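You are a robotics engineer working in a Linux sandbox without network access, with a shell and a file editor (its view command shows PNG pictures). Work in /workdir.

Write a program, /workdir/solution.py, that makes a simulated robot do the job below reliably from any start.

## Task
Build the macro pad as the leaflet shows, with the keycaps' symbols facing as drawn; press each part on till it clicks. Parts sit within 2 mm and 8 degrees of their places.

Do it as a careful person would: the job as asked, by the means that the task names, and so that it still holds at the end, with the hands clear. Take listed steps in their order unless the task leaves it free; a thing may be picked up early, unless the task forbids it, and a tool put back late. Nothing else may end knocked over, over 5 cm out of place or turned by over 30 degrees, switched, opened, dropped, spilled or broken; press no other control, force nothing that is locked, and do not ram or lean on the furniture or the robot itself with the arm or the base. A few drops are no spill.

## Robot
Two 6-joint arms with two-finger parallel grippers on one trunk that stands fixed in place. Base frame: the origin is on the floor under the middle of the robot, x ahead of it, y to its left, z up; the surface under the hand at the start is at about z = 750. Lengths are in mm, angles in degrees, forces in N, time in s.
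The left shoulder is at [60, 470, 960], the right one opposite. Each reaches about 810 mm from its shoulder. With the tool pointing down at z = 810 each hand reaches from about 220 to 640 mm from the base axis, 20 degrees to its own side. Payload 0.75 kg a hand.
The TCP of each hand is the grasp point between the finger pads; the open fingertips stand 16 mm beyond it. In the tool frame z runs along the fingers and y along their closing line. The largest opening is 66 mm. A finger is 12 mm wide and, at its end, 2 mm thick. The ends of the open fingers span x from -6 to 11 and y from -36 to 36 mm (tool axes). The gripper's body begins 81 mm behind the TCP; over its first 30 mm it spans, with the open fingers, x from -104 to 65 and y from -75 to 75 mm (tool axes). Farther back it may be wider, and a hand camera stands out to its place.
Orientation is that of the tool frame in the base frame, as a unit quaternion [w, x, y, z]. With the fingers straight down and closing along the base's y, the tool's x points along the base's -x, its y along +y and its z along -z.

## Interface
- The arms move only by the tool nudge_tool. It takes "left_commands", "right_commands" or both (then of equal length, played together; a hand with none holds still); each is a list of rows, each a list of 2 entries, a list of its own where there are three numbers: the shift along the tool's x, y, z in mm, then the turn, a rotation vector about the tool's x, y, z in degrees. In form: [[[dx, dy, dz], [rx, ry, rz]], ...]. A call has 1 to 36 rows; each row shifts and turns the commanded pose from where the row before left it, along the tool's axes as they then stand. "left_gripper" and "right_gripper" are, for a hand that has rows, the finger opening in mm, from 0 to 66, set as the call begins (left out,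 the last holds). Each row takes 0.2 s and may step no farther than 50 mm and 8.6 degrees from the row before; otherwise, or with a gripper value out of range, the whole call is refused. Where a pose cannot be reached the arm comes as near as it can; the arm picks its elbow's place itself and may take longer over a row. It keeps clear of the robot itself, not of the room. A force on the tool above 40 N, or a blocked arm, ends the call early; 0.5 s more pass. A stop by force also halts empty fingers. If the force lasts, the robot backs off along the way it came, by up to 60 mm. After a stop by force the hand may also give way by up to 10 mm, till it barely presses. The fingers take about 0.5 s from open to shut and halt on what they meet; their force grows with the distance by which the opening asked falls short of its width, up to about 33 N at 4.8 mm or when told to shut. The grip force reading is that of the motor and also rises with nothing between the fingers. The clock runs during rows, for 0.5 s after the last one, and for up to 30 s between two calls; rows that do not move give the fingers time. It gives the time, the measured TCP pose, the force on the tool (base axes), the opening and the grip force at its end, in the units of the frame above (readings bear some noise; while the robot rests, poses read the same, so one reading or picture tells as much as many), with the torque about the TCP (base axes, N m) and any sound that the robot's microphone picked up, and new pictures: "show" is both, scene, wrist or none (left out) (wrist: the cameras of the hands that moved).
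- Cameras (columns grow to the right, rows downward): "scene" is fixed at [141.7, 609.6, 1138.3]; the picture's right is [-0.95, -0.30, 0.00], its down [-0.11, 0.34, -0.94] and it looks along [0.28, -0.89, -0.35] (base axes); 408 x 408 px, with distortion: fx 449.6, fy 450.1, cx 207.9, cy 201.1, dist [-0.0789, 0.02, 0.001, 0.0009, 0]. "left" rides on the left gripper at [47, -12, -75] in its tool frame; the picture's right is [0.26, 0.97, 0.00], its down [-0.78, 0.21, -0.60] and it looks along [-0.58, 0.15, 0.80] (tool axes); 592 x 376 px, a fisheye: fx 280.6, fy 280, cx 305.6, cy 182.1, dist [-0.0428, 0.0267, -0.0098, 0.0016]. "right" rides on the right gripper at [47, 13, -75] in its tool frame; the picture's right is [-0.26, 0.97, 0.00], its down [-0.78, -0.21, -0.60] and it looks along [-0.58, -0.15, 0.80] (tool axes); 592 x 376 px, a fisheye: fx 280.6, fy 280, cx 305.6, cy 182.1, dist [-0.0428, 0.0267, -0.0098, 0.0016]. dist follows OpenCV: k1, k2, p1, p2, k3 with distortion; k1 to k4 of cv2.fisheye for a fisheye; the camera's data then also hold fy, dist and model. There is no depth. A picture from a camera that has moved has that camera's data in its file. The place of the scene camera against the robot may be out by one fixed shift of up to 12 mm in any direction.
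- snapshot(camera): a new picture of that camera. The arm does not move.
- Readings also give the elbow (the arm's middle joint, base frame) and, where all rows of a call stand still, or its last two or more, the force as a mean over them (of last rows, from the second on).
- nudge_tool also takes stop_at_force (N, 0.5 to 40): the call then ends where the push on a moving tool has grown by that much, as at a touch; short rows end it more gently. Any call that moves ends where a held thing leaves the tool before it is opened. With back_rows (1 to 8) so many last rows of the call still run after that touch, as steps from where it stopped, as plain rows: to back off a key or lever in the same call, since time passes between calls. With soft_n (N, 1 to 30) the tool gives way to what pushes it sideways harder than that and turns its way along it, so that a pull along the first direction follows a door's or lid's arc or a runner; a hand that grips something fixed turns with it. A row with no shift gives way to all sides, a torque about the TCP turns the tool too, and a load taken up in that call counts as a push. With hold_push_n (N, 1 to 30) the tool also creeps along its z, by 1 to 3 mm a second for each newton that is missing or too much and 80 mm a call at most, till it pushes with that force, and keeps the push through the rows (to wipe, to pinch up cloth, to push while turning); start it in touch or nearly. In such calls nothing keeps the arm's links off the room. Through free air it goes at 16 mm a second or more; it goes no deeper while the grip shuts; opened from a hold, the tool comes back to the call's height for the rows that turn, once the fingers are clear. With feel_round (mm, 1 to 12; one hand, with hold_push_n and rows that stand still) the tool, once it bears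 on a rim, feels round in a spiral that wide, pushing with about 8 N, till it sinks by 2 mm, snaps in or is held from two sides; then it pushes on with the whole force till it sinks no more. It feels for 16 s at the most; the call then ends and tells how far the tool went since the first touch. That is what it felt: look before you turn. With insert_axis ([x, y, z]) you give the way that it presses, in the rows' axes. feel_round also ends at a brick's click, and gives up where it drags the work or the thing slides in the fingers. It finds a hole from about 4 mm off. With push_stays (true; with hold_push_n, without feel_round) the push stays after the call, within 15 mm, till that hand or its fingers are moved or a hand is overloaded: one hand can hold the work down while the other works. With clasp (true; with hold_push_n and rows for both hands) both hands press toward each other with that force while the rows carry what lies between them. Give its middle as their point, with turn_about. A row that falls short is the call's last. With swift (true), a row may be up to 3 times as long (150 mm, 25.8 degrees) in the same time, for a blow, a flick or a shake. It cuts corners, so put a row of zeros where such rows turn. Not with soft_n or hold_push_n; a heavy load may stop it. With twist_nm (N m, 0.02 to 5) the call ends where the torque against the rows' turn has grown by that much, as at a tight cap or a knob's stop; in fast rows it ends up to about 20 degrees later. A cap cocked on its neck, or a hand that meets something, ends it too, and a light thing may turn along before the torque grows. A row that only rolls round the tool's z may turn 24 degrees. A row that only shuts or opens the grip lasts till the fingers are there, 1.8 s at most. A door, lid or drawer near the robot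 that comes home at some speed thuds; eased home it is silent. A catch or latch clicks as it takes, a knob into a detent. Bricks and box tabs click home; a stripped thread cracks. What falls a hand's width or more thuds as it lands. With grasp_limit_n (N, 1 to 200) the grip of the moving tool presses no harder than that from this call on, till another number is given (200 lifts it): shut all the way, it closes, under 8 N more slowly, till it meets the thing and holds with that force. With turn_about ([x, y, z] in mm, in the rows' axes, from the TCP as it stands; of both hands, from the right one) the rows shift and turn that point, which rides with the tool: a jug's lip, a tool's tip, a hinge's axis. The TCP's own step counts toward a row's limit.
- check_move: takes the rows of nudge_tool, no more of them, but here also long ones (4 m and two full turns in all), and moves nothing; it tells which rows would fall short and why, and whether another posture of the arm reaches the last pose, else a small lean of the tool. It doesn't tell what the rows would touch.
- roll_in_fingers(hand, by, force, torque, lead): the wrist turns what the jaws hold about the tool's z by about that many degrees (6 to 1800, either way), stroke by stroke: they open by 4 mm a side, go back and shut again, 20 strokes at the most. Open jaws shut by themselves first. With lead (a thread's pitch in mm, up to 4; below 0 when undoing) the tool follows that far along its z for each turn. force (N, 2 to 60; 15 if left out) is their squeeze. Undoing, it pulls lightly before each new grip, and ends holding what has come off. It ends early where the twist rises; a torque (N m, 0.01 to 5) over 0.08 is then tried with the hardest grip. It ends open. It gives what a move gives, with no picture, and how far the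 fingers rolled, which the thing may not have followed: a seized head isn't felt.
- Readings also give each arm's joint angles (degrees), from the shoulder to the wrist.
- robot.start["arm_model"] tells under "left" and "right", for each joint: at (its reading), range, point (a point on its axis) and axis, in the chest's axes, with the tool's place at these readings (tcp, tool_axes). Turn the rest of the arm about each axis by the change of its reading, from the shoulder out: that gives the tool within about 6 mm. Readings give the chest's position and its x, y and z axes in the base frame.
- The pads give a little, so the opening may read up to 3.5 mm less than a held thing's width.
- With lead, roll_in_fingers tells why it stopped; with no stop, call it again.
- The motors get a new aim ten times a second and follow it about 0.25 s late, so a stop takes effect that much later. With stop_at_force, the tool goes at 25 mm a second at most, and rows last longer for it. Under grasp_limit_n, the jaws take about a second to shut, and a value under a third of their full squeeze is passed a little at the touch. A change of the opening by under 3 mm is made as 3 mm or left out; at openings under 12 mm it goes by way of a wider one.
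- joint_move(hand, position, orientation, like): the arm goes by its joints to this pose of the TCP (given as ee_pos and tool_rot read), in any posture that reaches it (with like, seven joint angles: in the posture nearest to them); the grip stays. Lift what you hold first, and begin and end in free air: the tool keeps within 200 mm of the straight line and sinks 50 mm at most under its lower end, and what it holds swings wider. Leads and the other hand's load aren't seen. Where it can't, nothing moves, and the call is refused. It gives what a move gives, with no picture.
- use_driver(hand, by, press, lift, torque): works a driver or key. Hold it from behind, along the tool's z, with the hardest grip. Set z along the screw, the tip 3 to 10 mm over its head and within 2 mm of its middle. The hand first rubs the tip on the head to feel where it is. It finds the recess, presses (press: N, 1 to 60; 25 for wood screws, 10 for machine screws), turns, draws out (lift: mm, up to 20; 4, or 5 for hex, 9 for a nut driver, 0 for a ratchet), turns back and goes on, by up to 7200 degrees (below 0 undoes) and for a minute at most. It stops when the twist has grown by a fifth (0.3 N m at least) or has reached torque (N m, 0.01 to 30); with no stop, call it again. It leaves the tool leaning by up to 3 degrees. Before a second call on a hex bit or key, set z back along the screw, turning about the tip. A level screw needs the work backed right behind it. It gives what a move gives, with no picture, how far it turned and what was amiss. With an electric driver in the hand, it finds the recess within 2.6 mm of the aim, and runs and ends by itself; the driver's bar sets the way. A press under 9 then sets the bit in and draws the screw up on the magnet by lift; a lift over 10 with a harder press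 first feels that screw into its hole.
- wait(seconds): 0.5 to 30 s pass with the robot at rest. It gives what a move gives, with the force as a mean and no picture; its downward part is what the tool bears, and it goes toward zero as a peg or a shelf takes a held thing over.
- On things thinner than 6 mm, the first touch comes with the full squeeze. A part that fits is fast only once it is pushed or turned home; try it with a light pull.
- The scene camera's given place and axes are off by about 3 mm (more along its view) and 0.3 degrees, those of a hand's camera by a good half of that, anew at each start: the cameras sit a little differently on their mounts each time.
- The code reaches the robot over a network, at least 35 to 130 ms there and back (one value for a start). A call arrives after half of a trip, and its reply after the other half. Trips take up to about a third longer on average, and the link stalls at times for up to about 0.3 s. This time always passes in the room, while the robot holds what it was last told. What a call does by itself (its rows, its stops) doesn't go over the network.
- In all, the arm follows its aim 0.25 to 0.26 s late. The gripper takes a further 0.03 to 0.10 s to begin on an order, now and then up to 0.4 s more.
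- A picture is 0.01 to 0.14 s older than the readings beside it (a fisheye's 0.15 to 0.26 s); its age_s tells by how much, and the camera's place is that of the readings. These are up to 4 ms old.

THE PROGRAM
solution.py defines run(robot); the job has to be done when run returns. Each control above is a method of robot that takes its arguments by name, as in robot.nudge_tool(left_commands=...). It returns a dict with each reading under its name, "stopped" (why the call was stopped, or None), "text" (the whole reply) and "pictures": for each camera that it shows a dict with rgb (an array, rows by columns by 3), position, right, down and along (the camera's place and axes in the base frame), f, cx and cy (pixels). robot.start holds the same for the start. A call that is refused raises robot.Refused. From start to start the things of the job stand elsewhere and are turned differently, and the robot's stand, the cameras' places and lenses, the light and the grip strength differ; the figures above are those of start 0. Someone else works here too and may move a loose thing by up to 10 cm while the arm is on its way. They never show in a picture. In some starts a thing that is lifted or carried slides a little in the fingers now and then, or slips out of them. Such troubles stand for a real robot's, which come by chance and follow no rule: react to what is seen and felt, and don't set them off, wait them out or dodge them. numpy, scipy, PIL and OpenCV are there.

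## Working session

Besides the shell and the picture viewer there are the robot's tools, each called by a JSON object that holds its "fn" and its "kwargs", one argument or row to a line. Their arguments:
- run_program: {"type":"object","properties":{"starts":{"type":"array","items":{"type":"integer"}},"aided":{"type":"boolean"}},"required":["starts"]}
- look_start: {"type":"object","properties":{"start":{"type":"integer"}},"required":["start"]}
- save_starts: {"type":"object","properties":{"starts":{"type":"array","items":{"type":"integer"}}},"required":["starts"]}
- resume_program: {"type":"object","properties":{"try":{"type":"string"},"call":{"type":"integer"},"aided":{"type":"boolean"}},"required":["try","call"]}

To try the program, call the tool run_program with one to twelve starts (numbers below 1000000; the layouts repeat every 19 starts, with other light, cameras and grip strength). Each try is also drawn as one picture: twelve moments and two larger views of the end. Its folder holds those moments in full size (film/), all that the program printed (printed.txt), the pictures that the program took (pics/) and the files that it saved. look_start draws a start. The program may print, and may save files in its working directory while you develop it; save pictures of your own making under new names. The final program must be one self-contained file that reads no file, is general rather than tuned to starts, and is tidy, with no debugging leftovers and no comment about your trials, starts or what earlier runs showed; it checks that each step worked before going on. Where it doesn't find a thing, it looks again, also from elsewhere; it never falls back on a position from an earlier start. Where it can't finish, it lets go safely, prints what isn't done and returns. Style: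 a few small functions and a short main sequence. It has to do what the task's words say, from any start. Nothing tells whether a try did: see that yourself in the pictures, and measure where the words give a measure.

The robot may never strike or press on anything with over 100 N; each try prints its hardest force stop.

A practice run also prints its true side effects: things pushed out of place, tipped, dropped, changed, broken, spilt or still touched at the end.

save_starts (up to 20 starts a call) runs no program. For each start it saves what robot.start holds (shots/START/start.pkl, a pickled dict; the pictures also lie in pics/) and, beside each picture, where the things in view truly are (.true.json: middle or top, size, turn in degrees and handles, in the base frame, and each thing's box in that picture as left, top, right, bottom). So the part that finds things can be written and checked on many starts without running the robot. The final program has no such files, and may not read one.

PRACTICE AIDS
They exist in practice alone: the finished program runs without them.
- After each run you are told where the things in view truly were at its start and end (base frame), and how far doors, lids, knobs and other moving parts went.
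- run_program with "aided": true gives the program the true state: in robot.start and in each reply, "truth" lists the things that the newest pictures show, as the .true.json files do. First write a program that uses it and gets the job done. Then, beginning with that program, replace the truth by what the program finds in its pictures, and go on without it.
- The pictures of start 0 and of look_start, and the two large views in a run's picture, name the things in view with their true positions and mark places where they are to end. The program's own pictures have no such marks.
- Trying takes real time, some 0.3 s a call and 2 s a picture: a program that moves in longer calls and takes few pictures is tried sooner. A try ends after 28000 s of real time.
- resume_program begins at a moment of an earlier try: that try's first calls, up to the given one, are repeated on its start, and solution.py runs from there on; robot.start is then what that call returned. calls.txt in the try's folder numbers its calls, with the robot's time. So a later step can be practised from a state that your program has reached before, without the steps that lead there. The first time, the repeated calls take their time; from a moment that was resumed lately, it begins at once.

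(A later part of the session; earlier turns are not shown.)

```bash
cd /workdir && sed -n 420,900p main.py
```

```text
            peaks = (score == cv2.dilate(score, np.ones((9, 9)))) & (score > kind.contrast)
            found += [(s, upright(p, yaw)) for s, p in zip(score[peaks], places[peaks])]
        return [Thing(kind, at) for _, at in sorted(found, key=lambda f: -f[0])]

    def colour_offset(self, part, board, cell=.5):
        """The shift, in the part's axes, to where its colour shows best close by."""
        places, alike = self.colour_map(part.kind, part.place, board, cell, 50)
        score = stands_out(alike, part.kind, yaw_of(part.at), cell)
        score[norm(places - part.place, axis=2) > 12] = -1
        return np.r_[apply(inv(part.at), places.reshape(-1, 3)[score.argmax()]), 0, 0, 0]

    def best_of(self, group, places, covers, freedom, needed):
        """The pose of a large thing that matches best, if enough of it is in the picture."""
        best = needed, None
        for at in places:
            trial = moved(group, at @ inv(group[0].at))
            match, move = self.align(trial, self.blockers + covers, at, freedom, WIDE, least=130)
            best = (match, move @ at) if match > best[0] else best
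        return best[1]


def unlike(hsv, colour, shading):
    """How far each pixel is from a colour whose brightness varies with the shading."""
    h, s, v = colour
    return ((wrapped(hsv[..., 0] - h) * s / 6) ** 2 + ((hsv[..., 1] - s) / .16) ** 2
            + (np.log(hsv[..., 2] / v) / shading) ** 2)


def stands_out(alike, kind, yaw, cell):
    """For each place, the mean over the kind's patches less the mean over a band around them."""
    outlines = [(p @ rot(yaw * UP).T)[:, 1::-1] / cell for p in kind.patches]
    half = int(np.abs(outlines).max()) + 6
    inside = np.zeros((2 * half + 1,) * 2, np.uint8)
    cv2.fillPoly(inside, [(o + half).round().astype(np.int32) for o in outlines], 1)
    band = cv2.dilate(inside, np.ones((9, 9))) - cv2.dilate(inside, np.ones((3, 3)))
    return cv2.filter2D(alike, -1, inside / inside.sum() - band / band.sum(), borderType=cv2.BORDER_CONSTANT)


class Search:
    """Looks in one picture for a part that may lie anyhow, by where its colours show."""
    BORDER = 200

    def __init__(self, view, kind, near, board, pad, others):
        self.view, self.kind, self.covers = view, kind, view.blockers + [pad] + others
        self.colours = list(dict.fromkeys(colour for _, colour in sorted(kind.pieces, key=lambda p: -np.ptp(p[0]))))
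        hsv = cv2.cvtColor(cv2.GaussianBlur(view.rgb, (0, 0), .5) / view.grey(board, [pad], near), cv2.COLOR_RGB2HSV)
        light = np.log(hsv[..., 2])
        ground = np.minimum((hsv[..., 1] / .07) ** 2 + (light / np.where(light > 0, .2, .45)) ** 2,
                            unlike(hsv, PAD.colour, .35)).clip(0, 4)
        body, mark = (ground - unlike(hsv, colour, .6).clip(0, 7) for colour in self.colours)
        body[(view.rgb.max(2) > 248) & (kind in KNOBS)] = 4     # glare
        self.gains = np.dstack([body, 1.5 * mark - .5 * body, -body.clip(0)]).astype(np.float32) / 4
        for thing in others:
            outline = view.project(apply(thing.at, thing.kind.shape.solid)).round().astype(np.int32)
            cv2.fillConvexPoly(self.gains, cv2.convexHull(outline), (0, 0, 0))
        self.gains = np.pad(self.gains, [[self.BORDER]] * 2 + [[0]])

    def sketch(self, at, corner, size):
        """Where a part at this pose would show its body, its marks, and a band round both."""
        labels = np.zeros((size, size), np.uint8)
        facing = apply(inv(at), self.view.at[:3, 3])[2] > self.kind.top / 2
        for points, colour in self.kind.pieces[::1 if facing else -1]:
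            outline = (16 * (self.view.project(apply(at, points)) - corner)).astype(np.int32)
            outline = cv2.convexHull(outline) if np.ptp(points[:, 2]) else outline
            cv2.fillPoly(labels, [outline], 1 + self.colours.index(colour), shift=4)
        band = cv2.dilate(labels.clip(0, 1), np.ones((7, 7))) - cv2.dilate(labels.clip(0, 1), np.ones((3, 3)))
        return np.dstack([labels == 1, labels == 2, band]).astype(np.float32)

    def slide(self, at, reach):
        """The best score of a part that is shifted over the board from this pose, and its pose there."""
        middle = apply(at, self.kind.shape.middle)
        uv, scale = self.view.project(middle), self.view.focal[0] / norm(middle - self.view.at[:3, 3])
        half, play = int(scale * (self.kind.shape.radius + 2)) + 4, int(scale * reach)
        x, y = (uv.round() - half - play + self.BORDER).astype(int)
        size = 2 * (half + play) + 1
        window = self.gains[max(y, 0):y + size, max(x, 0):x + size]
        if window.shape[:2] != (size, size):
            return 0, at
        scores = cv2.matchTemplate(window, self.sketch(at, uv.round() - half, 2 * half + 1), cv2.TM_CCORR)
        _, score, _, best = cv2.minMaxLoc(scores)
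        pixels = self.view.project(middle + np.eye(3)[:2]) - uv
        shift = np.linalg.solve(pixels.T, np.subtract(best, play))
        return score / (scale ** 2 * self.kind.shape.area / 4), shifted(at, np.r_[shift, 0])

    def poses(self, place, floors):
        """The poses in which the part may rest near this place, with their scores, the best first."""
        return sorted((self.slide(resting(self.kind, rot(yaw * UP) @ rot([0, tilt, 0]), place, floor), 15)
                       for floor, tilt, yaw in itertools.product(floors, self.kind.tilts, range(0, 360, 20))),
                      key=lambda t: -t[0])

    def locate(self, place, floors):
        """The part near this place, in the pose that suits its colours and edges best, and that score."""
        found = []
        for _, at in self.poses(place, floors)[:24]:
            part = Thing(self.kind, at)
            match, move = self.view.align([part], self.covers, pose(part.middle), (3, 3, .7, 6, 6, 8))
            found.append(((2 * self.slide(move @ at, 0)[0] + match) / 3, Thing(self.kind, move @ at)))
        return max(found, key=lambda f: f[0])

    def spots(self, board, pad, cell=2):
        """Places on and beside the board where a patch of the part's colour and size stands out, the best first."""
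        grid = np.mgrid[-145:126:cell, -290:291:cell, 8:9].transpose(1, 2, 3, 0)[:, :, 0]
        places = apply(board.at, grid)
        places[pad.aside(places) < 0] += PAD_HEIGHT * UP
        uv = (self.view.project(places) + self.BORDER).astype(np.float32)
        alike = cv2.remap(self.gains[..., 0].clip(0), uv, None, cv2.INTER_LINEAR)
        alike *= self.view.shows(places.reshape(-1, 3), self.view.blockers).reshape(alike.shape)
        size = np.median(self.kind.shape.size) / cell
        score = cv2.GaussianBlur(alike, (0, 0), size / 4) - cv2.GaussianBlur(alike, (0, 0), size)
        score[(np.abs(grid[..., 0]) > 115) | (np.abs(grid[..., 1]) > RAIL_Y - 12)] /= 3
        peaks = (score == cv2.dilate(score, np.ones((9, 9)))) & (score > .02)
        return places[peaks][np.argsort(-score[peaks])]


def resting(kind, axes, place, floor):
    """The pose of a part with these axes that has its middle over the place and touches the floor."""
    return pose(np.r_[(place - axes @ kind.shape.middle)[:2], floor - (kind.corners @ axes[2]).min()], axes)


# ------------------------------------------------------------------------------------- hands

TABLE = 750                 # about
EASY, FARTHEST = 575, 588   # level distance from shoulder to wrist
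ARM, SHOULDER_HEIGHT = 606, 960
GENTLE, FIRM = 15, 200      # limits of the grip, N
FEEL, PRESS = 22, 33        # pushes, N
CLEAR = 90                  # height of the TCP over the mat at which a hand may travel
PUT_TILTS = (36, 30, 20, 10, 0, -10, -20, -30, -40)     # of the tool that sets a part down


class Hand:
    """One arm. It knows the pose it was told (aim) and how far it truly is from its reading (error)."""

    def __init__(self, robot, side):
        self.robot, self.side, self.reply = robot, side, robot.start
        self.way = 1 if side == 'left' else -1
        self.shoulder = np.array([60, 470 * self.way])
        self.aim, self.error = self.read(), np.zeros(6)
        self.tracks = []                    # pairs of a true pose and its reading
        self.mount, self.mount_match = None, 0
        self.load, self.hold = None, None   # the part that it holds, and its pose in the tool frame
        self.lean, self.clicked = None, False

    def reading(self, name):
        return self.reply[f'{self.side}_{name}']

    def read(self):
        return pose(self.reading('ee_pos'), Rotation.from_quat(np.roll(self.reading('tool_rot'), -1)).as_matrix())

    def true(self):
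        return nudged(self.read(), self.error)

    def as_read(self, tool):
        return pose(tool[:3, 3] - self.error[:3], rot(self.error[3:]).T @ tool[:3, :3])

    def slant(self, tilt=30, swing=0):
        """Tool axes with the jaws across the key rows, the wrist out to its side and the camera upright."""
        return rot(self.way * swing * UP) @ rot([-self.way * tilt, 0, 0]) @ rot(self.way * 90 * UP) @ DOWN

    def outward(self):
        way = self.read()[:2, 3] - self.shoulder
        return np.r_[way / norm(way), 0]

    def leans(self, kind):
        """The tool's axes, against the pad, with which it may fit a part of this kind."""
        return [self.slant()] if kind.symmetry else [self.slant(32, swing) for swing in (0, 20)]

    def stretch(self, tool, shifts=0):
        return norm(apply(tool, WRIST)[:2] + shifts - self.shoulder, axis=-1)

    def drawn_in(self, tool, limit):
        """This pose, moved toward the shoulder if the arm would stretch beyond the limit."""
        inward = np.r_[self.shoulder - apply(tool, WRIST)[:2], 0]
        return shifted(tool, inward * max(1 - limit / norm(inward), 0))

    def roll(self, tool):
        """The angle of the arm's last joint in this pose, counted about the upward direction."""
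        reach = apply(tool, WRIST) - [*self.shoulder, SHOULDER_HEIGHT]
        slope = np.tan(np.arccos(min(norm(reach) / ARM, 1)))
        hinge = np.cross(reach - slope * norm(reach) * UP, tool[:3, 2])
        return -np.degrees(np.arctan2(hinge @ tool[:3, 0], hinge @ tool[:3, 1]))

    def effort(self, tool):
        """A cost that grows steeply toward the ends of the arm's reach."""
        stretch = self.stretch(tool)
        return stretch / 10 + 5 * max(stretch - EASY + 5, 0) + 5 * max(abs(self.roll(tool)) - 155, 0)

    def reaches(self, tools, floor):
        """Whether the arm can travel to each of these poses in turn and go down to it."""
        aim, way = self.aim, [nudged(self.aim, self.error)]
        for tool in tools:
            way += self.route(way[-1], tool, floor) + [tool]
        rows = self.rows([self.drawn_in(self.as_read(tool), ARM - 9) for tool in way])
        self.aim = aim
        return 'short' not in self.robot.check_move(**{self.side + '_commands': rows})['text']

    def rows(self, aims):
        """The rows that lead through these aims, rounded as the robot rounds them."""
        rows = []
        for aim in aims:
            step = gap(inv(self.aim) @ aim)
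            step = np.r_[step[:3].round(1), step[3:].round(2) * (norm(step[3:]) > .05)]
            rows.append([step[:3].tolist(), step[3:].tolist()])
            self.aim = self.aim @ twist(step)
        return rows

    def path(self, goals, stride):
        aims = [self.aim]
        for goal in goals:
            start, way = aims[-1], gap(goal, aims[-1])
            way[3:] *= norm(way[3:]) > .8   # a small turn shakes the wrist more than it helps
            count = int(np.ceil(max(norm(way[:3]) / stride, norm(way[3:]) / 7, 1)))
            aims += [nudged(start, way * (k + 1) / count) for k in range(count)]
        return aims[1:]

    def go(self, *tools, stride=30, opening=None):
        aims = [self.drawn_in(aim, ARM - 9) for aim in self.path(map(self.as_read, tools), stride)]
        self.follow(aims + aims[-1:], opening)

    def follow(self, aims, opening=None):
        for k in range(0, len(aims), 36):
            play({self: aims[k:k + 36]}, opening)

    def shift(self, by, stride=4):
        self.follow(self.path([shifted(self.aim, by)], stride))

    def grip(self, opening, force=FIRM):
        play({self: [self.aim] * 3}, opening, grasp_limit_n=force)

    def beside(self, by):
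        """The aim that lies this far from where the arm has got to."""
        return pose(self.read()[:3, 3] + by, self.aim[:3, :3])

    def relax(self):
        """Ends a push, after which the aim is not known, by aiming at where the arm is."""
        self.aim = self.read()
        self.take(self.robot.joint_move(hand=self.side, position=self.reading('ee_pos'),
                                        orientation=self.reading('tool_rot'), like=self.reading('joint angles')))

    def take(self, reply):
        self.reply = reply
        self.clicked |= 'snap' in reply['text']
        if reply['stopped']:
            self.aim = self.read()

    def rise(self, to):
        """Takes up the slack of the joints and goes straight up till the TCP is truly about that high."""
        short = to - self.true()[2, 3]
        if short > 6:
            taut = self.beside(2.5 * self.outward() + 4.5 * UP)
            self.follow(self.path([taut, shifted(taut, 6 * UP), shifted(taut, short * UP)], 8))

    def route(self, start, end, floor):
        """A way over everything on the board to a pose above the end. A large turn is made with
        the tool upright, and the way round that the last joint allows."""
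        start, end = (shifted(M, max(floor + CLEAR - M[2, 3], 0) * UP) for M in (start, end))
        rolls = np.linspace(self.roll(start), self.roll(end), 4)
        if norm(gap(end, start)[3:]) < 50 and np.ptp(rolls) < 120:
            return [start, end]
        x, y, z = (start + end)[:3, 3] / 2
        middle = self.drawn_in(pose([max(x, 340), y, z], DOWN), EASY)
        return [start] + [middle @ upright(0, self.roll(middle) - roll) for roll in rolls] + [end]

    def travel(self, tool, floor, opening=None):
        self.rise(floor + CLEAR - 10)
        if self.tracks:
            end = self.route(tool, tool, floor)[-1]
            self.error = gap(*min(self.tracks, key=lambda track: distance(track[0], end)))
        self.go(*self.route(nudged(self.aim, self.error), tool, floor), opening=opening)

    def park(self, floor):
        tool = pose([330, 340 * self.way, floor + 190], self.slant())
        if norm(gap(self.true(), tool)[:3]) > 50:
            self.travel(tool, floor)

    def within(self, miss, tolerance):
        """Whether a miss is small enough across the jaws, along them and in height."""
        across = self.aim[:3, 1]
        return (np.abs(miss @ np.transpose([across, np.cross(across, UP), UP])) < tolerance).all()

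    def settle(self, point, goal, tolerance):
        """Brings a point of the tool to the goal in small steps, against the joints' friction.
        Where it bears on something just before, it takes that for the goal's height."""
        before = None
        for _ in range(22):
            over = max(apply(self.true(), point)[2] - goal[2], 0)
            if (self.read() - self.aim)[2, 3] > 11 + over / 3:
                if over > 8:
                    raise Trouble('something is in the way of the hand')
                self.error[2] -= over + 1
                self.shift(2 * self.outward() + 3 * UP)
            miss = goal - apply(self.true(), point)
            if self.within(miss, tolerance):
                break
            if miss[2] < -2.5 or norm(miss[:2]) > 4:
                step, before = miss * [.7, .7, .6], None
            else:
                change = 0 if before is None else miss - before
                step, before = np.clip(.5 * miss + .7 * change, -.6, .6), miss
            self.shift(step)

    def feel_in(self):
        """Goes down with what it holds, feels round with it till it sinks in, and pushes it on."""
        self.grip(0)
        down = (-UP @ self.aim[:3, :3]).tolist()
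        if not play({self: [self.aim] * 3}, hold_push_n=FEEL, feel_round=3, insert_axis=down)['stopped']:
            self.relax()

    def press(self):
        """Pushes down harder and harder till something clicks. The soft arm would push outward too,
        so it aims inward and gives way to the force from the side."""
        for _ in range(14):
            force = np.array(self.reading('contact_force'))
            if self.clicked or force[2] > PRESS:
                break
            step = force * [.2, .2, 0] - 6 * (UP + .4 * self.outward())
            play({self: self.path([shifted(self.aim, step)], 4)}, stop_at_force=float(min(PRESS + 4 - force[2], 40)))
        self.relax()

    def photograph(self):
        picture = play({self: [self.aim]}, show='wrist')['pictures'][self.side]
        if self.mount_match < .9 and not self.load and self.reading('opening') > 20:
            self.calibrate(picture)
        tool, half = self.true(), self.reading('opening') / 2
        blockers = [Thing(finger, tool @ pose([0, way * half, 0]), .5) for way, finger in FINGERS]
        if self.load:
            blockers.append(Thing(self.load.kind, tool @ self.hold, 1.5))
        return View(picture, tool @ self.mount, blockers)

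    def calibrate(self, picture):
        """Finds where the camera sits on the hand from where it sees the fingers."""
        axes = Rotation.from_matrix(np.transpose([picture[k] for k in ('right', 'down', 'along')]))
        given = inv(self.read()) @ pose(picture['position'], axes.as_matrix())
        lines = FINGER_LINES + [0, self.reading('opening') / 2, 0]
        lines = np.vstack([lines, lines * [1, -1, 1]])
        jaws = Thing(Kind('jaws', Shape(lines, lines, False)), np.eye(4))
        match, move = View(picture, given).align([jaws], [], pose(given[:3, 3]), [1.5] * 3 + [.12] * 3, WIDE)
        if match >= self.mount_match:
            self.mount, self.mount_match = inv(move) @ given, match

    def correct(self, view, move):
        """Takes into account that the hand and its view are truly off by this move."""
        true = move @ self.true()
        self.error = gap(true, self.read())
        self.tracks = [t for t in self.tracks if distance(t[0], true) > 25] + [(true, self.read())]
        carry([view] + view.blockers, move)

    def check_hold(self, view):
        """Measures how the part lies between the fingers, and gives how well that matches."""
        kind, tool = self.load.kind, self.true()
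        part = Thing(kind, tool @ self.hold)
        pinch = pose(apply(part.at, kind.grip * UP), upright(0, yaw_of(part.at))[:3, :3])
        match, move = view.fit([part], view.blockers[:len(FINGERS)], pinch, (.4, 1.5, .4, 6, 4, 2),
                               guesses([0, 0, 0, 10, 0, 0], [0, 0, 0, 0, 10, 0], [0, 2.5, 0, 0, 0, 0], [0, 0, 4, 0, 0, 0]))
        if match > FAIR:
            self.hold = inv(tool) @ move @ part.at
        return match


def play(plans, opening=None, **options):
    """One call that takes each of these hands through its aims."""
    touching = 'hold_push_n' in options or 'stop_at_force' in options
    for hand, aims in plans.items():
        options[hand.side + '_commands'] = hand.rows(aims)
        if opening is not None:
            options[hand.side + '_gripper'] = float(opening)
    reply = hand.robot.nudge_tool(**options)
    for hand in plans:
        hand.take(reply)
    if 'out of reach' in reply['text']:
        for hand in plans:
            hand.relax()
        if not touching:
            raise Trouble('a pose was out of reach')
    if reply['stopped'] and not touching:
        raise Trouble(f'a move was stopped ({reply["stopped"]})')
    return reply


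# ---------------------------------------------------------------------------------- the kit

# Where a hand looks for the pad (x, y to its own side), and then, from the pad, for the rest.
PAD_VIEWS = [(400, 160), (450, 40), (340, 40), (450, 280), (300, 280)]
PART_VIEWS = [[(-10, 60), (-60, 160), (25, 160)], [(25, 220), (-60, 220), (-100, 40), (70, 60), (-20, 120)]]


class Kit:
    """Where the board, the pad and the parts are, and what is done."""

    def __init__(self, robot):
        self.hands = [Hand(robot, 'right'), Hand(robot, 'left')]
        self.pad, self.board = Thing(PAD, pose((TABLE + 8 + PAD_HEIGHT) * UP)), None
        self.loose, self.fitted, self.steps = [], [], list(STEPS)
        self.slid = np.zeros(3)     # how far the hands have moved the board
        self.stands = None          # the parts that lay ready on stands, in the pad's frame
        self.known = []             # the loose parts that should still lie as they were measured
        self.tried = []             # the tool poses of earlier grasps

    @property
    def floor(self):
        return self.pad.place[2] - PAD_HEIGHT

    @property
    def built(self):
        return [self.pad] + self.fitted

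    @property
    def things(self):
        return self.built + self.loose + ([self.board] if self.board else [])

    def seat(self, kind, spot):
        return self.pad.at @ pose([*spot, kind.seat])

    def needed(self):
        """The kinds of the parts that should still lie about."""
        kinds = [kind for kind, _ in self.steps]
        return kinds[1:] if any(hand.load for hand in self.hands) else kinds

    def missing(self):
        kinds = self.needed()
        for part in self.loose:
            kinds.remove(part.kind)
        return kinds

    def crowding(self, tool, opening, but=None):
        """By how much a hand in this pose would come too near to anything."""
        points = hand_points(opening)
        margin, points = 1.2 + norm(points - TIP, axis=1) / 35, apply(tool, points)
        x, _, z = apply(inv(self.board.at), points + self.slid).T
        table, leaflet = z + 8, 125 + z / 2 - x
        room = np.min([table, leaflet] + [t.clearance(points) for t in self.things if t is not but], axis=0)
        return max((margin - room).max(), 0)

    def make_way(self, hand):
        for other in self.hands:
            if other is not hand:
                other.park(self.floor)

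    def visit(self, hand, tool, opening=None):
        """Takes one hand to a pose over the board, with the other one out of its way."""
        self.make_way(hand)
        hand.travel(tool, self.floor, None if hand.load else opening)

    def look_from(self, hand, place):
        """A picture from this place, or from as near to it as the arm reaches."""
        self.visit(hand, hand.drawn_in(pose([max(place[0], 270), *place[1:]], hand.slant()), EASY), 55)
        return hand.photograph()

    def search(self, view, kind, near):
        others = [t for t in self.loose + self.fitted if t in self.loose or t.kind is kind]
        return Search(view, kind, near.middle, self.board, self.pad, [t for t in others if t is not near])

    def register(self, hand, view, things, turn, rise=3, wide=()):
        """Corrects the hand's pose by these things in its picture, if they match."""
        frame = pose(apply(hand.true(), 30 * UP))
        match, move = view.fit(things, view.blockers, frame, [4, 4, rise] + [turn] * 3, guesses(*wide))
        if match > FAIR:
            hand.correct(view, inv(move))
        return match > FAIR

    def orient(self, hand):
        """A picture by which a hand in a new posture finds where it truly is."""
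        view = hand.photograph()
        self.register(hand, view, self.built + self.loose, 1.5, wide=6 * np.eye(6)[:2])
        return view

    def measure(self, view, group):
        """The match and the move that bring a group of things onto the picture."""
        first = group[0]
        covers = view.blockers + [t for t in self.things if t not in group]
        ray = first.middle - view.at[:3, 3]
        rise = 1 if first.kind in (PAD, SWITCH) else .01
        if first.kind in KNOBS or first in self.loose and norm(ray[:2]) > -ray[2] / 2:
            rise = 4
        if tilt_of(first.at) > 15:
            at = self.search(view, first.kind, first).slide(first.at, 10)[1]
            starts = [gap(at, first.at), np.zeros(6)]
            return view.fit(group, covers, pose(first.middle), (3, 3, rise, 2, 2, 4), starts)
        starts = guesses(*3 * np.eye(6)[:2])
        if first.kind in [SWITCH] + KEYCAPS + KNOBS:
            starts = [view.colour_offset(first, self.board)]
```

```bash
cd /workdir && sed -n 900,1442p main.py
```

```text
            starts = [view.colour_offset(first, self.board)]
        return view.fit(group, covers, first.at, (3, 3, rise, .01, .01, 6), starts)

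    def look(self, hand, group):
        """Measures where a group of things lies against the hand, if it is about where it was."""
        view, first = hand.photograph(), group[0]
        high = hand.true()[2, 3] > self.floor + 65
        if first is self.board:
            self.register(hand, view, self.things, 3)
        else:   # one small part tells too little about the height
            self.register(hand, view, self.built + self.loose, .6, 1 if first is self.pad or high else .01)
        match, move = self.measure(view, group)
        if match < (FAIR if first is self.pad or high and first.kind is not DISPLAY else POOR):
            raise Trouble(f'the {first.kind.name} is not where it was')
        if match > FAIR:
            seen = apply(move, first.middle)
            way = seen - view.at[:3, 3]
            glare = first.kind in KNOBS and norm(way[:2]) < -way[2] / 2     # it changes a knob's size
            level = pose((way / way[2] if glare else UP) * (first.middle - seen)[2])
            if not glare:
                hand.correct(view, level)
            carry(group, level @ move)
        return view

    def survey(self):
        """Finds the pad, the board and all parts that are still to be fitted."""
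        pad = self.pad.at
        self.board, self.loose = None, []
        for hand in self.hands:
            hand.tracks = []
        self.find_pad()
        views = self.look_round()
        self.square_up(views)
        if self.stands is None:
            self.stands = moved([t for t in self.loose if t.kind in (SWITCH, DISPLAY)], inv(self.pad.at))
        else:
            known = self.known + moved(self.known, self.pad.at @ inv(pad))
            self.loose = [t for t in self.loose if any(self.same(t, k) for k in known)]
        self.known = list(self.loose)
        for kind in self.missing():
            self.hunt(kind, views)

    def look_round(self):
        """Finds the board and the upright parts on it, and gives the pictures."""
        views, sightings, sure = [], [], False
        for places in PART_VIEWS:
            for hand, (x, y) in itertools.product(self.hands, places):
                first = not hand.tracks
                if first or places is PART_VIEWS[0] or not sure:
                    view = self.look_from(hand, apply(self.pad.at, [x, y * hand.way, 115]))
                    if self.anchor(hand, view) if first else self.register(hand, view, self.things, 1.5):
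                        views.append(view)
                        sightings += self.sight(view)
                        sure = self.choose(sightings)
        if not self.board or not all(hand.tracks for hand in self.hands):
            raise Trouble('the board was not found')
        return views

    def squared(self, part):
        """Of the poses in which the part is the same, the one that is turned least against the pad."""
        turn = yaw_of(inv(self.pad.at) @ part.at)
        return part.at @ upright(0, (wrapped(turn, part.kind.symmetry) if part.kind.symmetry else 0) - turn)

    def same(self, a, b):
        return a.kind is b.kind and (np.abs(gap(self.squared(a), self.squared(b))) < [6, 6, 6, 12, 12, 12]).all()

    def hunt(self, kind, views):
        """Finds a part that has fallen or been moved: first where its colours show, then from above."""
        found = []
        for place in self.suspects(kind, views):
            if len(found) < 5 and all(f[0] < .75 and norm((place - f[2])[:2]) > 14 for f in found):
                found.append((*self.inspect(kind, place), place))
        if found:
            self.accept(*max(found, key=lambda f: f[0])[:2])

    def suspects(self, kind, views):
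        """The places where such a part seems to lie, the likeliest first."""
        searches = [self.search(view, kind, Thing(kind, view.at)) for view in views]
        rough = [search.poses(place, self.floors(place))[0]
                 for search in searches for place in search.spots(self.board, self.pad)[:4]]
        return [Thing(kind, at).middle for score, at in sorted(rough, key=lambda r: -r[0]) if score > 0]

    def floors(self, place):
        """The heights on which something near this place may lie."""
        tops = [(self.floor - 8, -99)] + [(t.place[2] + t.kind.top, t.aside(place)) for t in [self.board] + self.built]
        lowest = max(z for z, aside in tops if aside < -8)
        return {round(z, 1) for z, aside in tops if aside < 8 and z >= lowest}

    def inspect(self, kind, place):
        """Looks from above at how a part lies near this place. Gives a score and the part."""
        hand = min(self.hands, key=lambda h: h.stretch(pose(place, h.slant())) + 1000 * bool(h.load))
        self.visit(hand, hand.drawn_in(pose([max(place[0], 270), *place[1:]], hand.slant()), EASY), 55)
        return self.search(self.orient(hand), kind, Thing(kind, pose(place))).locate(place, self.floors(place))

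    def accept(self, score, part):
        if score > .45:
            self.loose.append(part)
            self.known.append(part)

    def pad_in(self, view):
        places = [t.at for t in view.candidates(PAD, self.floor)[:10]]
        return view.best_of(self.built, places, [], (10, 10, 10, 4, 4, 6), GOOD)

    def find_pad(self):
        for (x, y), hand in itertools.product(PAD_VIEWS, self.hands):
            at = self.pad_in(self.look_from(hand, [x, y * hand.way, TABLE + 215]))
            if at is not None:
                return carry(self.built, upright([*at[:2, 3], self.pad.place[2]], yaw_of(at)) @ inv(self.pad.at))
        raise Trouble('the pad was not found')

    def anchor(self, hand, view):
        """Ties a hand whose error is not known yet to the pad, if that is in the picture."""
        at = self.pad_in(view)
        if at is not None:
            hand.correct(view, self.pad.at @ inv(at))
        return at is not None

    def find_board(self, view):
        """A rail alone leaves open where along it the board lies, so several places are tried."""
        rough = [t for t in view.candidates(BOARD, self.floor)
                 if (np.abs(apply(inv(t.at), self.pad.place)[:2]) < [130, 200]).all()]
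        places = [t.at @ pose([x, 0, 0]) for t in rough[:3] for x in range(-60, 61, 20)]
        at = view.best_of(rough[:1], places, self.built, (10, 10, .01, .01, .01, 4), .92)
        return None if at is None else Thing(BOARD, at)

    def sight(self, view):
        """All in this picture that may be a part, each with its match."""
        self.board = self.board or self.find_board(view)
        sightings = []
        for kind in dict.fromkeys(self.needed() if self.board else ()):
            for part in list(filter(self.on_mat, view.candidates(kind, self.floor, self.board)))[:30]:
                match, move = view.align([part], view.blockers + self.built, part.at, LEVEL, least=30)
                carry([part], move)
                if match > FAIR and view.shows(apply(part.at, kind.shape.solid), view.blockers).mean() > .9:
                    sightings.append((match, part))
        return sightings

    def choose(self, sightings):
        """Takes the best sightings for the parts, and tells whether all are found beyond doubt."""
        self.loose, worst = [], 0
        for match, part in sorted(sightings, key=lambda s: -s[0]):
            if part.kind in self.missing() and all(norm(t.place - part.place) > 13 for t in self.loose):
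                self.loose.append(part)
                worst = match
        return self.board and not self.missing() and (worst > .72 or not self.loose)

    def on_mat(self, part):
        on_board, on_pad = (np.abs(apply(inv(t.at), part.place)[:2]) for t in (self.board, self.pad))
        return (on_board < [115, 238]).all() and (on_pad > [62, 80]).any()

    def square_up(self, views):
        """Turns and shifts all that was found so that, on the whole, the hands are where they read."""
        true, read = np.array([t for hand in self.hands for t in hand.tracks])[..., :3, 3].swapaxes(0, 1)
        a, b = ((p - p.mean(0)) @ [1, 1j, 0] for p in (true, read))
        move = upright(read.mean(0), np.angle(np.vdot(a, b), deg=True)) @ pose(-true.mean(0))
        carry(self.things + views + [b for view in views for b in view.blockers], move)
        for hand in self.hands:
            hand.tracks = [(move @ true, read) for true, read in hand.tracks]
            hand.error = gap(*hand.tracks[-1])


# ----------------------------------------------------------------------------------- the job

@dataclass(eq=False)
class Grasp:
    """A way to take a part."""
    hand: Hand
    part: Thing
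    at: np.ndarray          # the part's pose, out of those in which it is the same
    tool: np.ndarray
    opening: float
    cost: float
    lean: np.ndarray = None     # the tool's axes at the seat; None if the part is only to be turned
    then: tuple = ()            # where the tool goes next


def tool_for(kind, at, lean):
    """The tool's pose that holds a part at this pose, with the lower corner of the tips just past its middle."""
    past = lean[:, 0] * [1, 1, 0]
    return at @ pose(kind.grip * UP + past / norm(past) - lean @ TIP, lean)


def fitting_grasps(kit, part, spot):
    """The ways to take the part so that it can be fitted."""
    kind = part.kind
    for hand in kit.hands:
        for lean, yaw in itertools.product(hand.leans(kind), range(0, 360, kind.symmetry or 30)):
            at = kit.squared(part) @ upright(0, yaw)
            take, put = (tool_for(kind, M, lean) for M in (at, kit.seat(kind, spot)))
            if abs(take[2, 1]) < .26 and tilt_of(take) > 135 and max(map(hand.stretch, (take, put))) < FARTHEST:
                cost = max(map(hand.effort, (take, put))) + norm(gap(take, put)[3:]) / 2
                for play in (11, 7.5):
                    if kit.crowding(take, kind.width + play, part) < .5:
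                        yield Grasp(hand, part, at, take, kind.width + play, cost - play, lean, (put,))
                        break


def turning_grasps(kit, part):
    """The ways to take the part anyhow. The best let the hand set it down the most upright."""
    kind, R = part.kind, part.at[:3, :3]
    lowest = apply(part.at, kind.corners)[:, 2].min()
    turn = wrapped(yaw_of(inv(part.at) @ kit.pad.at), kind.symmetry or 1)
    for hand, swing, tilt in itertools.product(kit.hands, range(0, 360, 15), (-42, -25, 0, 30)):
        axes = rot((swing + yaw_of(R[:, 1:])) * UP) @ hand.slant(tilt)
        tool = pose(part.middle - axes @ (BLADE[:2].mean(0) - 3 * UP), axes)
        tool = shifted(tool, max(lowest + 1.7 - apply(tool, BLADE[:2])[:, 2].min(), 0) * UP)
        across = np.abs(axes[:, 1] @ R)
        skew = np.degrees(np.arccos(min(across[:2].max() if kind.symmetry else norm(across[:2]), 1)))
        left = min(off_rest(kind, hand.slant(t) @ axes.T @ R) for t in PUT_TILTS)
        cost = hand.effort(tool) + left + 2 * skew + abs(tilt) / 6 + abs(hand.roll(tool) + turn / 2) / 10
        width = np.ptp(kind.shape.solid @ R.T @ axes[:, 1])
        for play in (9, 5) if hand.stretch(tool) < FARTHEST and width < 55 else ():
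            crowding = kit.crowding(tool, width + play, part)
            yield Grasp(hand, part, part.at, tool, width + play, cost + 30 * crowding - 2 * play)


def off_rest(kind, axes):
    return abs(tilt_of(axes) - kind.tilts[0])


def best_grasp(kit, grasps):
    """The cheapest grasp that the arm can reach. One that was tried before counts as dearer."""
    def cost(grasp):
        return grasp.cost + 40 * sum(distance(grasp.tool, tool) < 20 for tool in kit.tried)

    for grasp in sorted(grasps, key=cost)[:12]:
        kit.make_way(grasp.hand)
        if grasp.hand.reaches([grasp.tool, *grasp.then], kit.floor):
            return grasp


def pairs(kit):
    """The steps that are left, each with a loose part for it. Fallen parts come first."""
    parts = sorted(kit.loose, key=lambda part: (tilt_of(part.at) < 15 and kit.pad.aside(part.place) > 0,
                                                -norm(part.place - kit.pad.place)))
    for kind, spot in kit.steps:
        part = next((p for p in parts if p.kind is kind), None)
        if part:
            parts.remove(part)
            yield part, spot


def least_stretch(kit, part, spot, shifts):
    """How far an arm has to stretch for a part and its seat, for each of these shifts of the board."""
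    free, crowded = [], []
    for hand in kit.hands:
        for lean in hand.leans(part.kind):
            take, put = (tool_for(part.kind, at, lean)
                         for at in (pose(part.place, kit.pad.at[:3, :3]), kit.seat(part.kind, spot)))
            palm = apply(take, PALM)
            near = (kit.pad.aside(palm[palm[:, 2] < kit.pad.place[2] + 26]) < 0).any()
            (crowded if near else free).append(np.maximum(hand.stretch(take, shifts), hand.stretch(put, shifts)))
    return np.min(free or crowded, axis=0)


def bring_within_reach(kit):
    """Slides the board no farther than it takes for the arms to reach every part and its seat."""
    shifts = np.vstack([[0, 0], np.mgrid[-70:-9:5, -90:91:5].reshape(2, -1).T - kit.slid[:2]])
    worst = np.max([least_stretch(kit, part, spot, shifts) for part, spot in pairs(kit)], axis=0)
    best = np.argmin(norm(shifts, axis=1) + 10 * (worst - EASY).clip(0))
    if worst[0] > max(worst[best], EASY) + 7:
        slide_board(kit, np.r_[shifts[best], 0])


def straddle_rail(kit, hand):
    """Brings the open fingers round a free stretch of the rail on the hand's side."""
    def room(spot):
        return min([norm(t.place - spot[:3, 3]) - t.kind.shape.radius for t in kit.loose] + [40])

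    spot = max((kit.board.at @ pose([x, RAIL_Y * hand.way, 5]) for x in range(-70, 11, 5)), key=room)
    tool = spot @ pose(-DOWN @ TIP, DOWN)
    hand.travel(tool, kit.floor, RAIL_WIDTH + 16)
    kit.look(hand, [kit.board])
    hand.go(shifted(tool, 15 * UP), stride=10)
    hand.settle(TIP, spot[:3, 3], (1, 3, 1.5))


def drag(hands, by):
    """Moves the hands level and together, though they trail their aims. Gives how far they came."""
    def done():
        return ([hand.read()[:3, 3] for hand in hands] - starts) * [1, 1, 0]

    starts = np.array([hand.read()[:3, 3] for hand in hands])
    # An arm that pushes outward would also bear down, and jam the board on the table.
    play({hand: [hand.beside(4 * (hand.outward() @ by) / norm(by) * UP)] * 2 for hand in hands})
    for _ in range(5):
        count = int(norm(by - done(), axis=1).max() / 4 + .5)
        if count:
            play({hand: [shifted(hand.aim, way * (k + 1) / count) for k in range(count)]
                  for hand, way in zip(hands, by - done())})
    play({hand: [hand.beside(0)] * 2 for hand in hands})
    return done().mean(0)


def slide_board(kit, by):
    """Takes the board by both rails and slides it over the table."""
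    try:
        for hand in kit.hands:
            straddle_rail(kit, hand)
        play({hand: [hand.aim] * 3 for hand in kit.hands}, 0, grasp_limit_n=FIRM)
        if any(abs(hand.reading('opening') - RAIL_WIDTH) > 4 for hand in kit.hands):
            raise Trouble('a rail of the board was missed')
        done = drag(kit.hands, by)
        carry(kit.things, pose(done))
        kit.slid += done
    finally:
        play({hand: [hand.aim] * 3 for hand in kit.hands}, RAIL_WIDTH + 16)
        for hand in kit.hands:
            hand.rise(kit.floor + CLEAR)


def close_in(kit, hand, part, hold):
    """Brings the open fingers round the part, so that it has this pose in the tool frame."""
    hand.go(shifted(part.at @ inv(hold), 14 * UP), stride=10)
    for _ in range(4):
        kit.look(hand, [part])
        goal, tolerance = apply(part.at @ inv(hold), TIP), np.array([.35, 1, .8])
        if hand.within(goal - apply(hand.true(), TIP), 1.3 * tolerance):
            break
        hand.settle(TIP, goal, tolerance)


def pick(kit, grasp):
    """Takes a part, and checks by the opening that it sits right between the fingers."""
    hand, part, kind = grasp.hand, grasp.part, grasp.part.kind
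    part.at, hold = grasp.at, inv(grasp.tool) @ grasp.at
    kit.known = [t for t in kit.known if t is not part]
    kit.tried.append(grasp.tool)
    kit.visit(hand, grasp.tool, grasp.opening)
    if grasp.lean is not None and norm(gap(grasp.tool, grasp.then[0])[3:]) < 20:
        kit.look(hand, [part])
    else:
        kit.orient(hand)
        hand.go(shifted(grasp.tool, 32 * UP), stride=10)
        kit.look(hand, [part])
    for _ in range(3):
        close_in(kit, hand, part, hold)
        hand.hold = inv(hand.true()) @ part.at
        hand.hold[1, 3] -= apply(hand.hold, kind.grip * UP)[1]
        hand.grip(0, GENTLE)
        wider = hand.reading('opening') - kind.width
        if hand.reading('opening') > 8 if grasp.lean is None else abs(wider) < .8:
            kit.loose.remove(part)
            hand.load, hand.lean, hand.clicked = part, grasp.lean, False
            return hand
        hand.grip(grasp.opening)
        hold = hold @ pose(-np.sign(wider) * UP)
    raise Trouble(f'the {kind.name} was not gripped')


def bring_over(kit, hand, at, hover, group):
    """Brings the held part just over that pose, looking at the things of the group on the way."""
    def tool(height):
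        askew = np.degrees(np.cross(hand.lean @ hand.hold[:3, 2], UP))    # the seat rights a small tilt itself
        axes = at()[:3, :3] @ rot(askew * max(1 - 7 / (norm(askew) + 1e-9), 0)) @ hand.lean
        return pose(at()[:3, 3] + (height + 2) * UP - axes @ apply(hand.hold, 2 * UP), axes)

    def look():
        if hand.check_hold(kit.look(hand, group)) < FAIR:
            raise Trouble(f'the {hand.load.kind.name} does not lie right in the fingers')

    kit.visit(hand, tool(0))
    look()
    hand.go(tool(hover + 10), stride=10)
    for _ in range(4):
        look()
        foot = apply(hand.hold, 2 * UP)
        goal, tolerance = apply(tool(hover), foot), np.array([.5, .5, 1.2])
        if hand.within(goal - apply(hand.true(), foot), 1.5 * tolerance):
            break
        hand.settle(foot, goal, tolerance)


def off_seat(kit, hand, spot):
    """Where the held part is from its seat."""
    return apply(inv(kit.seat(hand.load.kind, spot)) @ hand.true() @ hand.hold, 2 * UP) - 2 * UP


def engaged(kit, hand, spot):
    """Whether the held part is seen to be in its hole or on its pin."""
    if hand.check_hold(kit.look(hand, kit.built)) < FAIR:
        return False
    *aside, height = off_seat(kit, hand, spot)
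    return norm(aside) < 2 and height < hand.load.kind.hover - 3.5


def let_go(hand):
    hand.load = None
    hand.grip(min(hand.reading('opening') + 11, 66))


def press_top(kit, hand, spot):
    """Lets go of the part on its seat, and presses on its top with the shut fingers."""
    def top(over):
        return apply(kit.seat(kind, spot), (height + kind.top + over) * UP)

    kind, height = hand.load.kind, max(off_seat(kit, hand, spot)[2], 1)
    let_go(hand)
    for _ in range(3):
        if not hand.clicked:
            hand.rise(top(10)[2] - (hand.true()[:3, :3] @ TIP)[2])
            hand.grip(0)
            kit.look(hand, kit.built)
            hand.settle(TIP, top(1), (1, 1, 1))
            hand.press()


def press_home(kit, hand, spot):
    """Sets the held part on its seat, presses it on till it clicks, and lets go of it."""
    kind = hand.load.kind
    bring_over(kit, hand, lambda: kit.seat(kind, spot), kind.hover, kit.built)
    hand.feel_in()
    if not hand.clicked and engaged(kit, hand, spot):
        hand.press()
        if not hand.clicked and kind not in KEYCAPS and engaged(kit, hand, spot):
            press_top(kit, hand, spot)
    if not hand.clicked:
        raise Trouble(f'the {kind.name} did not click')
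    kit.fitted.append(Thing(kind, kit.seat(kind, spot)))
    kit.steps.pop(0)
    if hand.load:
        let_go(hand)
    hand.rise(kit.floor + CLEAR - 10)


def free_places(kit, kind):
    """Places on the mat with room round them, from which a hand can take a part to its seat, with their costs."""
    places = apply(kit.board.at, np.mgrid[-70:71:14, -200:201:16, 0:1].reshape(3, -1).T)
    room = np.min([t.aside(places) for t in kit.built + kit.loose + moved(kit.stands, kit.pad.at)], axis=0)
    seat = kit.seat(*kit.steps[0])
    stretch = np.min([norm(places[:, :2] - hand.shoulder, axis=1).clip(hand.stretch(tool_for(kind, seat, hand.slant())))
                      for hand in kit.hands], axis=0)
    costs = 3 * (32 - room).clip(0) + (stretch - 540).clip(0) + (290 - places[:, 0]).clip(0)
    return zip(costs, places)


def resting_tools(kit, hand):
    """The tool poses that set the held part down, the best first: upright, turned right and clear of all else."""
    kind, options = hand.load.kind, []
    tilts = sorted(PUT_TILTS, key=lambda tilt: off_rest(kind, hand.slant(tilt) @ hand.hold[:3, :3]))[:2]
    places = sorted(free_places(kit, kind), key=lambda p: p[0] + norm(p[1] - hand.true()[:3, 3]) / 10)[:12]
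    stands = [t for t in moved(kit.stands, kit.pad.at) if t.kind is kind is DISPLAY]
    for tilt, swing in itertools.product(tilts, range(-180, 180, 15)):
        axes = kit.pad.at[:3, :3] @ hand.slant(tilt, swing) @ hand.hold[:3, :3]
        turn = abs(wrapped(yaw_of(axes) - yaw_of(kit.pad.at), kind.symmetry or 1))
        if kind is SWITCH:  # it comes to lie aslant, and is best taken if it leans toward the robot
            turn = abs(wrapped(yaw_of(-axes[:, 2:]) - 20 * hand.way)) / 4
        cost = off_rest(kind, axes) + turn * (tilt_of(axes) < 50) + abs(swing) / 10
        for extra, place in [(0, stands[0].place)] if stands and tilt_of(axes) < 50 else places:
            tool = resting(kind, axes, place, kit.floor) @ inv(hand.hold)
            options.append((cost + extra + hand.effort(tool), tool))
    options = sorted(options, key=lambda option: option[0])[:150]
    opening = hand.reading('opening') + 11
    return [tool for _, tool in sorted(options, key=lambda o: o[0] + 30 * kit.crowding(o[1], opening))]


def set_down(kit, hand):
    """Sets the held part down where it can be taken better, and looks at how it has come to lie."""
    kind, tools = hand.load.kind, resting_tools(kit, hand)
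    kit.make_way(hand)
    tool = next((tool for tool in tools[:40:2] if hand.reaches([tool], kit.floor)), tools[0])
    kit.visit(hand, tool)
    kit.orient(hand)
    hand.go(shifted(tool, 14 * UP), stride=10)
    kit.register(hand, hand.photograph(), kit.built + kit.loose, .6, 1)
    hand.settle(TIP, apply(tool, TIP) - UP / 2, (2, 2, .8))
    let_go(hand)
    kit.accept(*kit.inspect(kind, apply(tool @ hand.hold, kind.shape.middle)))


def take_next(kit):
    """Takes the next part so that it can be fitted, turning it over first if it lies wrong. Gives the hand."""
    kind = kit.steps[0][0]
    for _ in range(5):
        if not any(part.kind is kind for part in kit.loose):
            raise Trouble(f'the {kind.name} was not found')
        bring_within_reach(kit)
        part, spot = next(pairs(kit))
        grasp = best_grasp(kit, fitting_grasps(kit, part, spot)) or best_grasp(kit, turning_grasps(kit, part))
        if not grasp:
            raise Trouble(f'the {kind.name} is out of reach')
        hand = pick(kit, grasp)
        if hand.lean is not None:
            return hand
        set_down(kit, hand)
    raise Trouble(f'the {kind.name} could not be turned right')


def do_step(kit):
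    hand = next((hand for hand in kit.hands if hand.load), None) or take_next(kit)
    press_home(kit, hand, kit.steps[0][1])


def recover(kit, failures):
    """Finds everything anew, unless a held part is yet to be tried again. One that keeps failing is set down."""
    for hand in kit.hands:
        if hand.load:
            hand.grip(0, GENTLE)
            if hand.reading('opening') < 7:
                hand.load = None
        hand.rise(kit.floor + CLEAR - 10)
    if failures % 2 == 0 or not kit.board or not any(hand.load for hand in kit.hands):
        kit.survey()
    for hand in kit.hands:
        if hand.load and (failures % 3 == 0 or hand.lean is None):
            set_down(kit, hand)


def persist(kit, action, tries):
    """Does the action, looking round anew after each mishap. Tells whether it got done."""
    for failures in range(tries):
        try:
            if failures:
                recover(kit, failures)
            action(kit)
            return True
        except (Trouble, kit.hands[0].robot.Refused) as trouble:
            print('Trouble:', trouble)
    return False


def slide_back(kit):
    if norm(kit.slid) > 15:
        slide_board(kit, -kit.slid - [4, 0, 0])


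def clear_hands(kit):
    for hand in kit.hands:
        if hand.load:
            set_down(kit, hand)
        hand.park(kit.floor)


def run(robot):
    kit = Kit(robot)
    if persist(kit, Kit.survey, 2):
        while kit.steps and persist(kit, do_step, 9):
            pass
        persist(kit, clear_hands, 2)
        persist(kit, slide_back, 3)
    persist(kit, clear_hands, 2)
    left = ', '.join(kind.name for kind, _ in kit.steps)
    print(f'Not fitted: {left}.' if left else 'The macro pad is built.')
```

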